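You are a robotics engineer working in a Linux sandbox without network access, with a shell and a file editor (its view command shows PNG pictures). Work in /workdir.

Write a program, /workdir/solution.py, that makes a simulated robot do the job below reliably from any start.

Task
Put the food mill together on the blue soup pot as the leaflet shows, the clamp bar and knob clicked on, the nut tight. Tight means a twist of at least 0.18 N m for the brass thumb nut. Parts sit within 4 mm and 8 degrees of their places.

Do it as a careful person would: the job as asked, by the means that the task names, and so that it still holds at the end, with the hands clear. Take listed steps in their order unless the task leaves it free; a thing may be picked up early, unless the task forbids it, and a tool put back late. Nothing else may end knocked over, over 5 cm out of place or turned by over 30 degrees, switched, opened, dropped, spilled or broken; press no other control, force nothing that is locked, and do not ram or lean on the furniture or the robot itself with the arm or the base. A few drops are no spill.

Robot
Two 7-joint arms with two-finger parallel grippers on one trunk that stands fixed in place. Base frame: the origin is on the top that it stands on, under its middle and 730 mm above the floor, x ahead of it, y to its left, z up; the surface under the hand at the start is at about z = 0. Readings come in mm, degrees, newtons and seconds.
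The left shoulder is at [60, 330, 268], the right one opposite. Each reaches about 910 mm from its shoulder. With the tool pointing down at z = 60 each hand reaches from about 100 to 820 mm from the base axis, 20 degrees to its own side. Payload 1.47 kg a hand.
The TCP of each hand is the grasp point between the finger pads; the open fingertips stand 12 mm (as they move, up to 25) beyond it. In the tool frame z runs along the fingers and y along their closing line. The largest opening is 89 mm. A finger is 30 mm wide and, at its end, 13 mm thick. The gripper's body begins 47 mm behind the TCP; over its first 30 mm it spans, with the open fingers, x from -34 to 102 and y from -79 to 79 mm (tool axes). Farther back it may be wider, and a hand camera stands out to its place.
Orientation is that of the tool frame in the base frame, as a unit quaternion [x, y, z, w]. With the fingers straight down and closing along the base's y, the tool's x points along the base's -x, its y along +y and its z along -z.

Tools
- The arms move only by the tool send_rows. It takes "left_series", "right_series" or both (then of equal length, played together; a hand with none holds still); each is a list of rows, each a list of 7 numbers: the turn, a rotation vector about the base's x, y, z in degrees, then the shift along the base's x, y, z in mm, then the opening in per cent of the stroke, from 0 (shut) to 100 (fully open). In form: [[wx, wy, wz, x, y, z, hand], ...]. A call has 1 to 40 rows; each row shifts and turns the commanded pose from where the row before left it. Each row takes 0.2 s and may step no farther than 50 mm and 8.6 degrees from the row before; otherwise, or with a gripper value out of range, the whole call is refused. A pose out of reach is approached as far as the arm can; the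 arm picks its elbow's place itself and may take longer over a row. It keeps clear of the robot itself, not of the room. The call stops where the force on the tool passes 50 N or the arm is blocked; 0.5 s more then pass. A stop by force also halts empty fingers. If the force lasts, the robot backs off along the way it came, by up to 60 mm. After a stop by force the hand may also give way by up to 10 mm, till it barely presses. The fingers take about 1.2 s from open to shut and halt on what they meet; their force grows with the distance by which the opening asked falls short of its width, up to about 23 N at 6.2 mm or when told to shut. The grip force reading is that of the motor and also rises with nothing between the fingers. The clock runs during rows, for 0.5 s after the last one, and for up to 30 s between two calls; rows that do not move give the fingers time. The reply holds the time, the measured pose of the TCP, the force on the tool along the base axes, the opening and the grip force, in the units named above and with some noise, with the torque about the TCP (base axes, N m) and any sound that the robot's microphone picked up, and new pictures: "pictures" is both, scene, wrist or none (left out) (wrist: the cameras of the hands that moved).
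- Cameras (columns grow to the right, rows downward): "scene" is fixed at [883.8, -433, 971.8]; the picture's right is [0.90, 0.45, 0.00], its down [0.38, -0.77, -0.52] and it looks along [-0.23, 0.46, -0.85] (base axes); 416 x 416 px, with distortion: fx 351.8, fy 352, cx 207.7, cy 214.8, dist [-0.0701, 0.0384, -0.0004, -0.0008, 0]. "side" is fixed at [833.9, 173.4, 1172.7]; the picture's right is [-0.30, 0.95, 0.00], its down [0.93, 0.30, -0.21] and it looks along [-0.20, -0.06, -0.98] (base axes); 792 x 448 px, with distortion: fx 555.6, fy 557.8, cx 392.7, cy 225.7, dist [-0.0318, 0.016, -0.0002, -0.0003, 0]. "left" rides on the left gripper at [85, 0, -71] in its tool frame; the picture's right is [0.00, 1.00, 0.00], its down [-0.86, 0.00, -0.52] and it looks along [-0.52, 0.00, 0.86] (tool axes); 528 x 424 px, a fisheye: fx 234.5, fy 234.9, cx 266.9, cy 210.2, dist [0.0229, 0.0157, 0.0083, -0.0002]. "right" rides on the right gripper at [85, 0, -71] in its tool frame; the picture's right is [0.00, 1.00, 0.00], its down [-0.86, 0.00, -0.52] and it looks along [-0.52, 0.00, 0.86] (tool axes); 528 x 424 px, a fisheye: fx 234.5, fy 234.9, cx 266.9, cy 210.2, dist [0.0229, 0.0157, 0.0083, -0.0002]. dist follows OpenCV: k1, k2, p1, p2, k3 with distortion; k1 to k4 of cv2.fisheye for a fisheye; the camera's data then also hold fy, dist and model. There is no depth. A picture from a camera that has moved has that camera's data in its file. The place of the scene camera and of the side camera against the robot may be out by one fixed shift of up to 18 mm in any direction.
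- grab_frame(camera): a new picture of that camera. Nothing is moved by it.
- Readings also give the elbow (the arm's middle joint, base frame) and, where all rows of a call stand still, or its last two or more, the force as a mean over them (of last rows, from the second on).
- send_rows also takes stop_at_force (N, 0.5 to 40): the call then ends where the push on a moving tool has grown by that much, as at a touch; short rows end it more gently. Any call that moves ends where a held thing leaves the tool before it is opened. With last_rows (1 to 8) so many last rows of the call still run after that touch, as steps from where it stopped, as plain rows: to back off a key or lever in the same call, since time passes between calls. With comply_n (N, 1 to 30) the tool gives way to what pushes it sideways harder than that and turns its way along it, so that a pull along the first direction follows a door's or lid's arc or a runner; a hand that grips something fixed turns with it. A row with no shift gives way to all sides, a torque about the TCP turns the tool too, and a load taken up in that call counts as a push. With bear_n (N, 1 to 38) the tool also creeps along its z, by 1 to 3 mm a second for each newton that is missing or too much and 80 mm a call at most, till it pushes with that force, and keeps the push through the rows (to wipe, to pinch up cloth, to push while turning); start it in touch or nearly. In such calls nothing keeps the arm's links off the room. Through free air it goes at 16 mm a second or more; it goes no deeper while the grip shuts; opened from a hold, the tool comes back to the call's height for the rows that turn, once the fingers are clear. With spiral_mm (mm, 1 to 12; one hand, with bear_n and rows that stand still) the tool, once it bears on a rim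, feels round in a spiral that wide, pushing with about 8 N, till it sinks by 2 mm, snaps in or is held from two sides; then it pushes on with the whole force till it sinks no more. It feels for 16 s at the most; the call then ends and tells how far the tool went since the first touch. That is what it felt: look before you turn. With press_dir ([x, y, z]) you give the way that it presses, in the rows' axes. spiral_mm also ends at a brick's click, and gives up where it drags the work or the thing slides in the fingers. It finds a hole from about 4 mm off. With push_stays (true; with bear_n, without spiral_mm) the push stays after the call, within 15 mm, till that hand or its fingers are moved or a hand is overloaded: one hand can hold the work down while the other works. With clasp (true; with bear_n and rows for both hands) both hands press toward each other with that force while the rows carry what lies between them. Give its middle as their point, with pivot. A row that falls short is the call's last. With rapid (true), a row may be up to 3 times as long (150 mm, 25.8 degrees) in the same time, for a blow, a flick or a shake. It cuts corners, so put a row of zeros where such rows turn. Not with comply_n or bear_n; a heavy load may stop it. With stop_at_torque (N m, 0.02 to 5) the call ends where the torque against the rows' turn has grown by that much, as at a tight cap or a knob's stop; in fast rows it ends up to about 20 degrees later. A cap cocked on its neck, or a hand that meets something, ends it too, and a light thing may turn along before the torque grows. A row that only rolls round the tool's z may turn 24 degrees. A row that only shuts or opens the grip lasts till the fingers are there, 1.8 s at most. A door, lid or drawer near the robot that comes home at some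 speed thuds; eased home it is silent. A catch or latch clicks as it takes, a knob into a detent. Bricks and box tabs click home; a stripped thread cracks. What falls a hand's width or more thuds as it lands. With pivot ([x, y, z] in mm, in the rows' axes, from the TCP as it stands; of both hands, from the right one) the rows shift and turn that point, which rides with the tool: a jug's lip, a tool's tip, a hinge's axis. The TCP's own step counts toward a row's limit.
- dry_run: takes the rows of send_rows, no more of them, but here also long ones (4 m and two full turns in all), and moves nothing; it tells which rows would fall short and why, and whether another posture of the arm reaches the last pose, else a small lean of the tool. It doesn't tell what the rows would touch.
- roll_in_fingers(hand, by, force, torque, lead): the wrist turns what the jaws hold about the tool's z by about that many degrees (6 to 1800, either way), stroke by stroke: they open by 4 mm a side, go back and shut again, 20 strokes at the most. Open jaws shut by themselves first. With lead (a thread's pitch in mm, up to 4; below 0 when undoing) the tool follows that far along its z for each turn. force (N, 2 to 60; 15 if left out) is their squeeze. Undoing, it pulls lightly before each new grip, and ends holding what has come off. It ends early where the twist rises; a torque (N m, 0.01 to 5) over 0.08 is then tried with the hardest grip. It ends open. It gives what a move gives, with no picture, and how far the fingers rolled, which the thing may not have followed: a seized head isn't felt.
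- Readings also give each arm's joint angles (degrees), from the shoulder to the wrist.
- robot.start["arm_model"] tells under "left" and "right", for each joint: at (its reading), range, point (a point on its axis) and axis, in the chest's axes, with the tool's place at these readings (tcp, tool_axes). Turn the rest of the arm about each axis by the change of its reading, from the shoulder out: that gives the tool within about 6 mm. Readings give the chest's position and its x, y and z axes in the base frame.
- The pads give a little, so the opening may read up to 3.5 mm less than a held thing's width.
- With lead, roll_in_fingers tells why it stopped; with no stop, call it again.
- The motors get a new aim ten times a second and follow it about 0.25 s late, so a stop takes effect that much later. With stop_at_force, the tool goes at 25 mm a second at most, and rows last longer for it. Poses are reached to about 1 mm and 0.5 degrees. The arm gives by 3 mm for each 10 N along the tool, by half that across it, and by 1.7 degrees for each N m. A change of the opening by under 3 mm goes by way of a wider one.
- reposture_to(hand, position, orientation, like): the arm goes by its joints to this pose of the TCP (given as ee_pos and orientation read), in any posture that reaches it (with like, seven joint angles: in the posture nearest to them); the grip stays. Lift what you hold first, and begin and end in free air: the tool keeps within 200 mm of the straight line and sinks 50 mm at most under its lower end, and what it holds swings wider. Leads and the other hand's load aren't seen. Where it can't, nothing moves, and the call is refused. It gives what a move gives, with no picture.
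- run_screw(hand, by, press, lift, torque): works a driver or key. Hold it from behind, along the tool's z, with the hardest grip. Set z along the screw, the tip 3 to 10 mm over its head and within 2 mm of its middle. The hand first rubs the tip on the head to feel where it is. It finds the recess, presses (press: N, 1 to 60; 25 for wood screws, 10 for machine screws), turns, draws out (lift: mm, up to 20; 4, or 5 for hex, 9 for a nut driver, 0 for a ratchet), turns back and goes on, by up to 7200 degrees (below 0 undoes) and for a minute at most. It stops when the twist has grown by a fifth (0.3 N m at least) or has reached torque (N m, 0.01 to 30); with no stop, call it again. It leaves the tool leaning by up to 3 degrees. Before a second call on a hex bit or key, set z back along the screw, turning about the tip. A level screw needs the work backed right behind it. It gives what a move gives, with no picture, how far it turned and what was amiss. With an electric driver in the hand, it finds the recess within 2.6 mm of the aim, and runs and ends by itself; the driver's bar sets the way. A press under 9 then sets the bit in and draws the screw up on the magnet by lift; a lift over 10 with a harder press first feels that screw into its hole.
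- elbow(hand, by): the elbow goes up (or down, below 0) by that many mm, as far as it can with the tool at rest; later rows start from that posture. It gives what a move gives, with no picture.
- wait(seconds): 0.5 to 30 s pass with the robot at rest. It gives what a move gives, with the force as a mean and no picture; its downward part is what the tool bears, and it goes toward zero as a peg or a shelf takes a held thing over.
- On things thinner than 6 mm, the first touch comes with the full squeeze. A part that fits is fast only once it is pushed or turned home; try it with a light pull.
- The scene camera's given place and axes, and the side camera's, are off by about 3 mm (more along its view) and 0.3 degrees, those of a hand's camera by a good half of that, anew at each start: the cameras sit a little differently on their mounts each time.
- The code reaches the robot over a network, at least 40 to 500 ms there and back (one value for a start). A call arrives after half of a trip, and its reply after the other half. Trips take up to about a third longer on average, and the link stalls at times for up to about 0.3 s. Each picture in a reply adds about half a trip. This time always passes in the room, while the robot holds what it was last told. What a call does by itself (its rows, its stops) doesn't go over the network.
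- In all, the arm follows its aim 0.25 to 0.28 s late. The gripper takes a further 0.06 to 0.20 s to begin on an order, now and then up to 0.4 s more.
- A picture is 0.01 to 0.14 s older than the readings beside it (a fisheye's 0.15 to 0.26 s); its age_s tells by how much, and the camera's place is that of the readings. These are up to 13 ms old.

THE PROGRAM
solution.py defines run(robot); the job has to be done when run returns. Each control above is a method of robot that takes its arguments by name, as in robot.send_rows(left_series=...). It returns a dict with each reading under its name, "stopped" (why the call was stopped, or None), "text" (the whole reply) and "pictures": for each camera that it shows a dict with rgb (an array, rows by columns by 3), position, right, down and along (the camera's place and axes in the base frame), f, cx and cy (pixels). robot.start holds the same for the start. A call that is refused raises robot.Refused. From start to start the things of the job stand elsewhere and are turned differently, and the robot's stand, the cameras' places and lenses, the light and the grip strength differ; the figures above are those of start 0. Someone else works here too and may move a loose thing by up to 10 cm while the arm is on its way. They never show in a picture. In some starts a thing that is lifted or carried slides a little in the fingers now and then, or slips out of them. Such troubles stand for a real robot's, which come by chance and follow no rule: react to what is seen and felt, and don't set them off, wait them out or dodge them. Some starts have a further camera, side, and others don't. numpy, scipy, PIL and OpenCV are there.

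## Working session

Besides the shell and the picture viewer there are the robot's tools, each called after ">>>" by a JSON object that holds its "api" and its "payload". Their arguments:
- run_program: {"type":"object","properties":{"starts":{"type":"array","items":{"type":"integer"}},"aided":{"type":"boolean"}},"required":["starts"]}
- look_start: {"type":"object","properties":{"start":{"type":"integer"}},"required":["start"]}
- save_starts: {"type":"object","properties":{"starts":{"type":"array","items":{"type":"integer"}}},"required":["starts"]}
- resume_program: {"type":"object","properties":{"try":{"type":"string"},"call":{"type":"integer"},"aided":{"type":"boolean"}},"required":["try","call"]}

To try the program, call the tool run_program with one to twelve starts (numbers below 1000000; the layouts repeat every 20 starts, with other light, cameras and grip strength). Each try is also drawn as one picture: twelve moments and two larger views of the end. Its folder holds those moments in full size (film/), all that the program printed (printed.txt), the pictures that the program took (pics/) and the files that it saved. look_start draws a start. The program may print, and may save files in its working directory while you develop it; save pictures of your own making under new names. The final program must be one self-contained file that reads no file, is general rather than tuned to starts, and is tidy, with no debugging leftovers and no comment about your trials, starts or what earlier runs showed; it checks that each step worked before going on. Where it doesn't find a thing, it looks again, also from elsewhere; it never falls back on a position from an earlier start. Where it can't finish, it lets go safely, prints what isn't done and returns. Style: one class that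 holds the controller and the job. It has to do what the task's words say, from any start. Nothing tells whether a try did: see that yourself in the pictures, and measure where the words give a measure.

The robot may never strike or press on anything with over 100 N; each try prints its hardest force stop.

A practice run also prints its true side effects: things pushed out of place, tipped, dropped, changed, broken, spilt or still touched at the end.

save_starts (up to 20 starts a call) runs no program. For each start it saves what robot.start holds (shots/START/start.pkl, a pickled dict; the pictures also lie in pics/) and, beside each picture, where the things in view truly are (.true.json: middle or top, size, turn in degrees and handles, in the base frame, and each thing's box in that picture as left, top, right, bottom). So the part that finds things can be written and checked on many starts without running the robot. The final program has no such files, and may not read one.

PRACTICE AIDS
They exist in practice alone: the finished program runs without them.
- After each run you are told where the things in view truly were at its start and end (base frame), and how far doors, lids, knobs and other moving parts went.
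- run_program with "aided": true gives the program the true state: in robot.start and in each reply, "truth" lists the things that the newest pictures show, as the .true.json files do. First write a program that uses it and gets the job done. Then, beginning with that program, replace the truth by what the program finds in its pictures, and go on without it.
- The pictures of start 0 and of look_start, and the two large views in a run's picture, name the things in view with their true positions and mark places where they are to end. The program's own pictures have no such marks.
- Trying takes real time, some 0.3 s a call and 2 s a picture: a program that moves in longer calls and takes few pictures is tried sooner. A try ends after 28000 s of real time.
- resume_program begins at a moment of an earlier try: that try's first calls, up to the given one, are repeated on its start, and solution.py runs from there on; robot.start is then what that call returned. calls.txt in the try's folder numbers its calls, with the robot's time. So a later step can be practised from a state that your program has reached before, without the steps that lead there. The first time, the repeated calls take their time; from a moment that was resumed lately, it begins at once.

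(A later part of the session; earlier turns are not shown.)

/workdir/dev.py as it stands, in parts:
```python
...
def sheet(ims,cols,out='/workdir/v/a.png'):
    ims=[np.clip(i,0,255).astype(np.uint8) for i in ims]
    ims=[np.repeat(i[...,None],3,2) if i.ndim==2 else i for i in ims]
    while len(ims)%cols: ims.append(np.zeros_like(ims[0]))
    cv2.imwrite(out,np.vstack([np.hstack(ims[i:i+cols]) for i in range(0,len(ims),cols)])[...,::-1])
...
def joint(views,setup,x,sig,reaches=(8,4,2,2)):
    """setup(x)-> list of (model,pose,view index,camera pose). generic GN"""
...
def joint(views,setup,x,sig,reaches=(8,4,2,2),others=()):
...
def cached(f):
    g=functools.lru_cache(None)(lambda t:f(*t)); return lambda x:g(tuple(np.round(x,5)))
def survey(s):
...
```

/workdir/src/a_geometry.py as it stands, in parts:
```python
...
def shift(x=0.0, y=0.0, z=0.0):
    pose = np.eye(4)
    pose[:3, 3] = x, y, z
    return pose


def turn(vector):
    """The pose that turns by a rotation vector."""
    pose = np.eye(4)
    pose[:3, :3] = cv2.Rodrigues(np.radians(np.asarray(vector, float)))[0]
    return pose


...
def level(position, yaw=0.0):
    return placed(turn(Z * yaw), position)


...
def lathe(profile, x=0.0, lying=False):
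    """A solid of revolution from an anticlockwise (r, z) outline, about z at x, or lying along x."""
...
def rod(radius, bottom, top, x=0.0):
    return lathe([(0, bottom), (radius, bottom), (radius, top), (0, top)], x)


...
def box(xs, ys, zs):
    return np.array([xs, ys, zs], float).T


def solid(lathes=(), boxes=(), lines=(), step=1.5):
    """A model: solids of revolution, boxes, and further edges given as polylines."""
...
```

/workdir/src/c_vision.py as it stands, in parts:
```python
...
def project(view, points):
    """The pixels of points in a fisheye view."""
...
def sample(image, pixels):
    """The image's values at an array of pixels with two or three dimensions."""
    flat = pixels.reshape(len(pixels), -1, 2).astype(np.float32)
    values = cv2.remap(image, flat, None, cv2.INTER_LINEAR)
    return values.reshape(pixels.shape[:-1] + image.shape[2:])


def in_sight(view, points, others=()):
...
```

View /workdir/v/a.png

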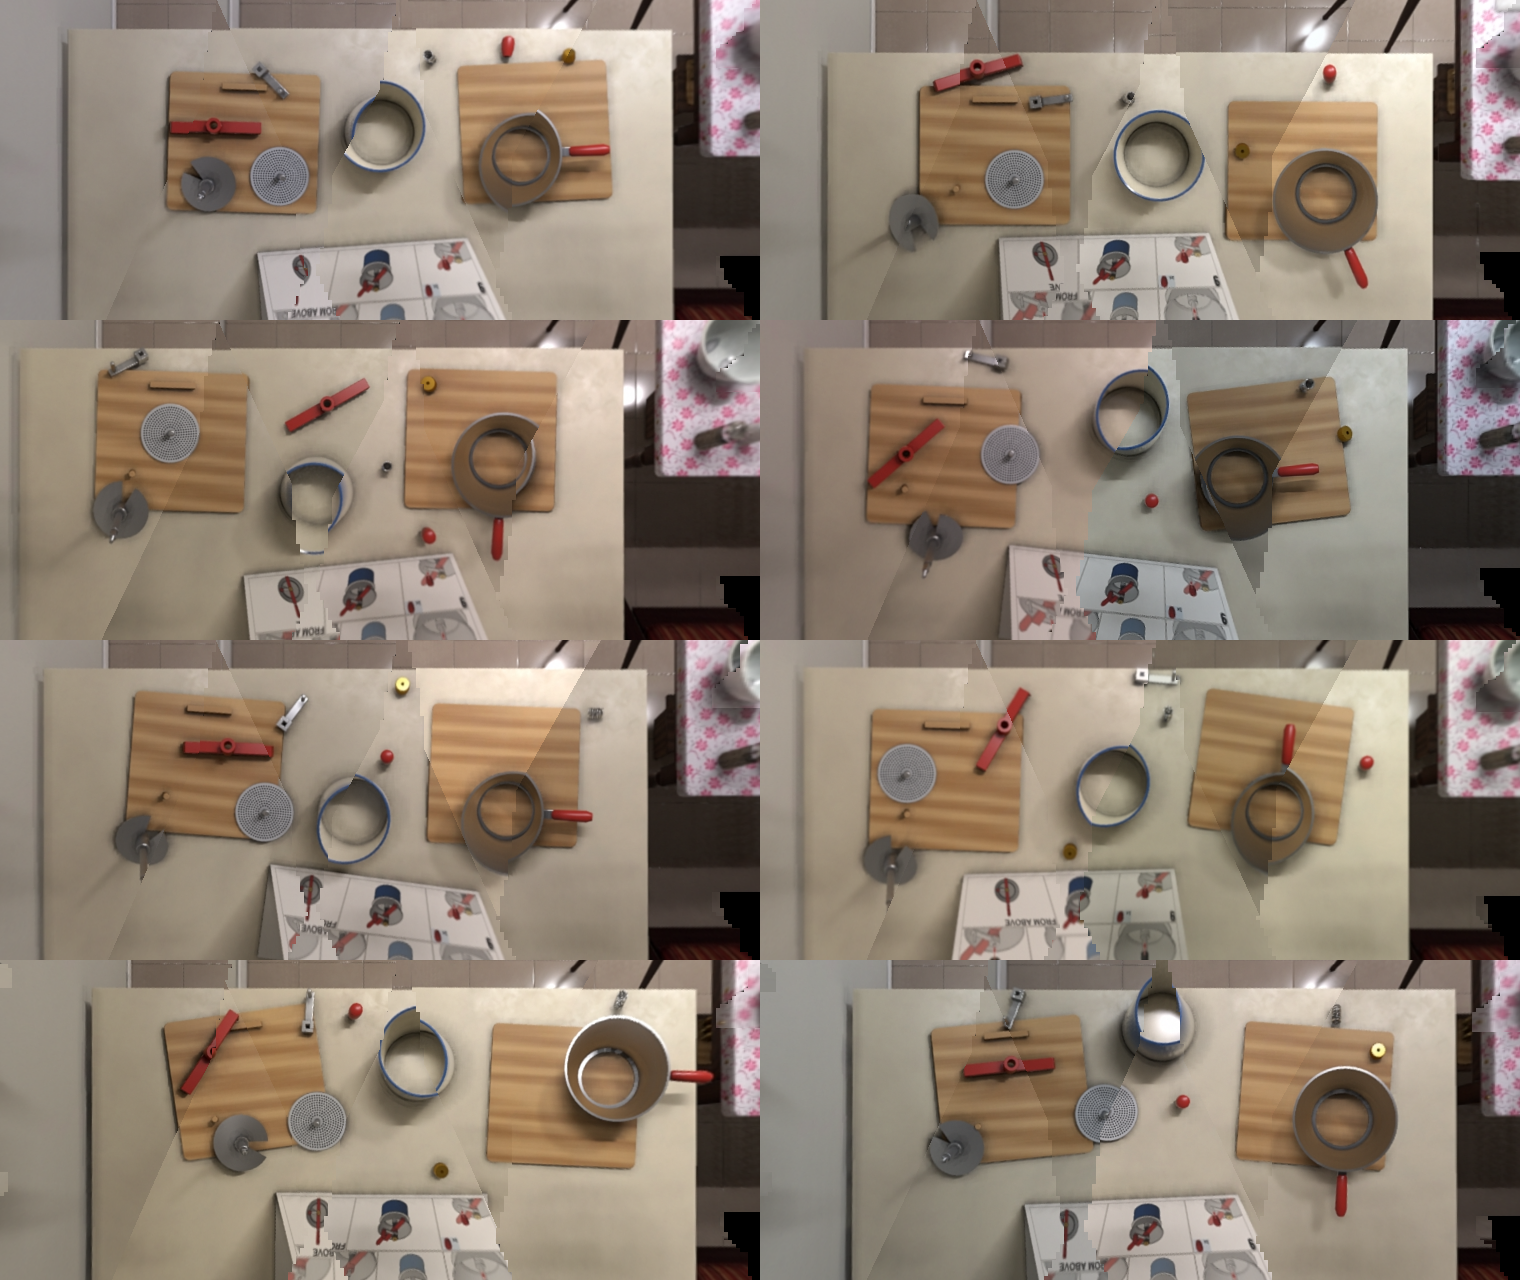

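```bash
cd /workdir && cat > t8.py <<'EOF'
from dev import *
def board(d):
    w,l,t,px,py,pr,ph,rx,rw,rl,rh=d
    return solid([lathe([(0,t),(pr,t),(pr,ph),(0,ph)])] ,[box((-w,w),(-l,l),(0,t))],step=6)
for s in (3,7,9,13,16):
    V,T,P=survey(s); V=V[2:]; t=T['boardL']; B0=level([*t['centre'][:2],0],t['yaw']-90)
    mk=cached(lambda a,b,c:solid(boxes=[box((-a,a),(-b,b),(0,c))],step=6))
    cams=[v.camera for v in V]
    x,sc,sd=joint(V,lambda x:[(mk(x[3:6]),B0@shift(x[0],x[1])@turn(Z*x[2]),i,cams[i]) for i in (0,2,4)],[0,0,0,140,150,9],[2,2,1,2,2,1],(6,3,2))
    B=B0@shift(x[0],x[1])@turn(Z*x[2]); print(s,'board',x,round(sc,2))
    mk=cached(lambda a,b,c:solid(boxes=[box((-a,a),(-b,b),(9,c))],step=2))
    x,sc,sd=joint(V,lambda x:[(mk(x[2:5]),B@shift(x[0],x[1]),i,cams[i]) for i in (0,2,4)],[108,0,5,45,19],[5,5,3,3,4],(6,3,2)); print('  rail',x,round(sc,2))
    mk=cached(lambda a,c:solid([rod(a,9,c)],step=1.5))
    x,sc,sd=joint(V,lambda x:[(mk(x[2:4]),B@shift(x[0],x[1]),i,cams[i]) for i in (0,2,4)],[-65,78,5,29],[5,5,2,1],(6,3,2)); print('  peg',x,round(sc,2))
    t=T['leaflet']; L0=level([*t['centre'][:2],0],t['yaw']-90)
    mk=cached(lambda w,h:solid(lines=[[(0,-w,h),(0,-w,0),(0,w,0),(0,w,h)]],step=6))
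    x,sc,sd=joint(V,lambda x:[(mk([x[5],300]),L0@shift(x[0],x[1],x[2])@turn(Z*x[3])@turn(Y*-x[4]),i,cams[i]) for i in range(6)],[96,0,1,0,31,210],[4,2,3,1,5,2],(10,6,3,2)); print('  leaflet',x,round(sc,2))
EOF
python3 t8.py; cat > t5.py <<'EOF'
from dev import *
ims=[]
for s in (3,9):
    st=pickle.load(open(f'shots/{s}/start.pkl','rb')); ims.append(cv2.resize(st['pictures']['scene']['rgb'][20:330,0:386],(528,424),interpolation=cv2.INTER_CUBIC))
V,T,P=survey(16); ims.append(V[4].rgb)
sheet(ims,3)
EOF
python3 t5.py
```

```text
3 board [  0.7    0.86  -0.07 138.95 149.61   7.93] 0.71
  rail [110.05  -1.42   5.45  45.67  13.84] 0.66
  peg [-63.95  75.48   5.28  28.72] 0.48
  leaflet [ 95.39   0.4    3.1    0.51  36.02 211.  ] 0.69
7 board [  0.42  -0.33   0.32 139.01 149.27   7.58] 0.71
  rail [110.97  -1.     5.28  45.66  11.11] 0.65
  peg [-64.37  74.51   5.51  28.82] 0.51
  leaflet [ 94.44  -0.     2.44   0.19  29.15 211.1 ] 0.86
9 board [  1.04  -0.6   -0.15 138.82 148.85   7.79] 0.62
  rail [110.26  -1.21   5.35  45.05  12.6 ] 0.63
  peg [-64.22  74.36   5.28  28.68] 0.55
  leaflet [ 96.38   0.62   1.91   0.49  29.75 210.92] 0.88
13 board [  0.39   0.62  -0.41 138.83 149.31   7.67] 0.67
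  rail [106.26   1.59   7.38  46.32  24.82] 0.47
  peg [-63.98  75.21   5.5   28.72] 0.48
  leaflet [ 95.27   0.48   2.29   0.45  29.21 211.02] 0.88
16 board [  1.37  -0.53   0.24 138.94 149.48   7.09] 0.71
  rail [109.91   0.55   5.33  44.55  13.33] 0.59
  peg [-64.19  75.49   5.49  28.79] 0.43
  leaflet [ 95.47  -1.19   2.26  -0.41  29.39 211.38] 0.84
```

View /workdir/v/a.png

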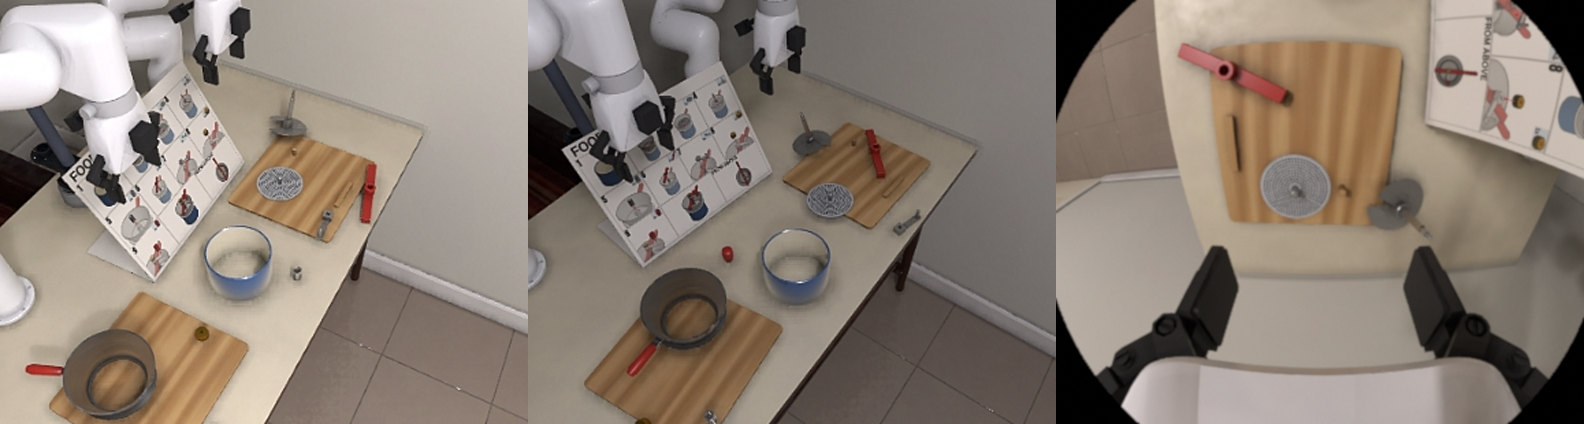

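```bash
cd /workdir && cat > t9.py <<'EOF'
from dev import *
def chroma(rgb):
    l=np.log(cv2.GaussianBlur(rgb,(0,0),0.8)+6); return l[...,:2]-l[...,1:]
ims=[]
for s,i in ((9,4),(9,5),(13,2),(13,5),(17,4),(18,5)):
    V,T,P=survey(s); v=V[i]
    g=np.stack(np.meshgrid(np.arange(280,660,8.),np.arange(-450,450,8.),[0.]),-1).reshape(-1,3)
    c=np.vstack([sample(chroma(w.rgb),project(w,g[in_sight(w,g)])) for w in V[i%2::2]])
    c0=np.median(c[c.sum(1)<0.55],0); print(s,i,c0,np.median(c[c.sum(1)>0.55],0)-c0)
    u,w=np.moveaxis(chroma(v.rgb)-c0,-1,0)
    red=np.clip((u-0.45)/.3,0,1); brass=np.clip((w-1.2*u-0.2)/.25,0,1); steel=np.clip((-w-0.03)/.08,0,1)*(1-red); wood=np.clip((np.minimum(u,w)-.1)/.1,0,1)*(1-red)*(1-brass)
    im=np.stack([red+brass+.3*wood,brass+.2*wood,steel],-1)*255
    ims+= [v.rgb[:340],im[:340]]
sheet(ims,4)
EOF
python3 t9.py
```

```text
9 4 [0.11 0.1 ] [0.19 0.24]
9 5 [0.02 0.08] [0.22 0.27]
13 2 [0.08 0.12] [0.2  0.23]
13 5 [0.09 0.12] [0.19 0.22]
17 4 [0.08 0.15] [0.19 0.23]
18 5 [0.07 0.11] [0.19 0.23]
```

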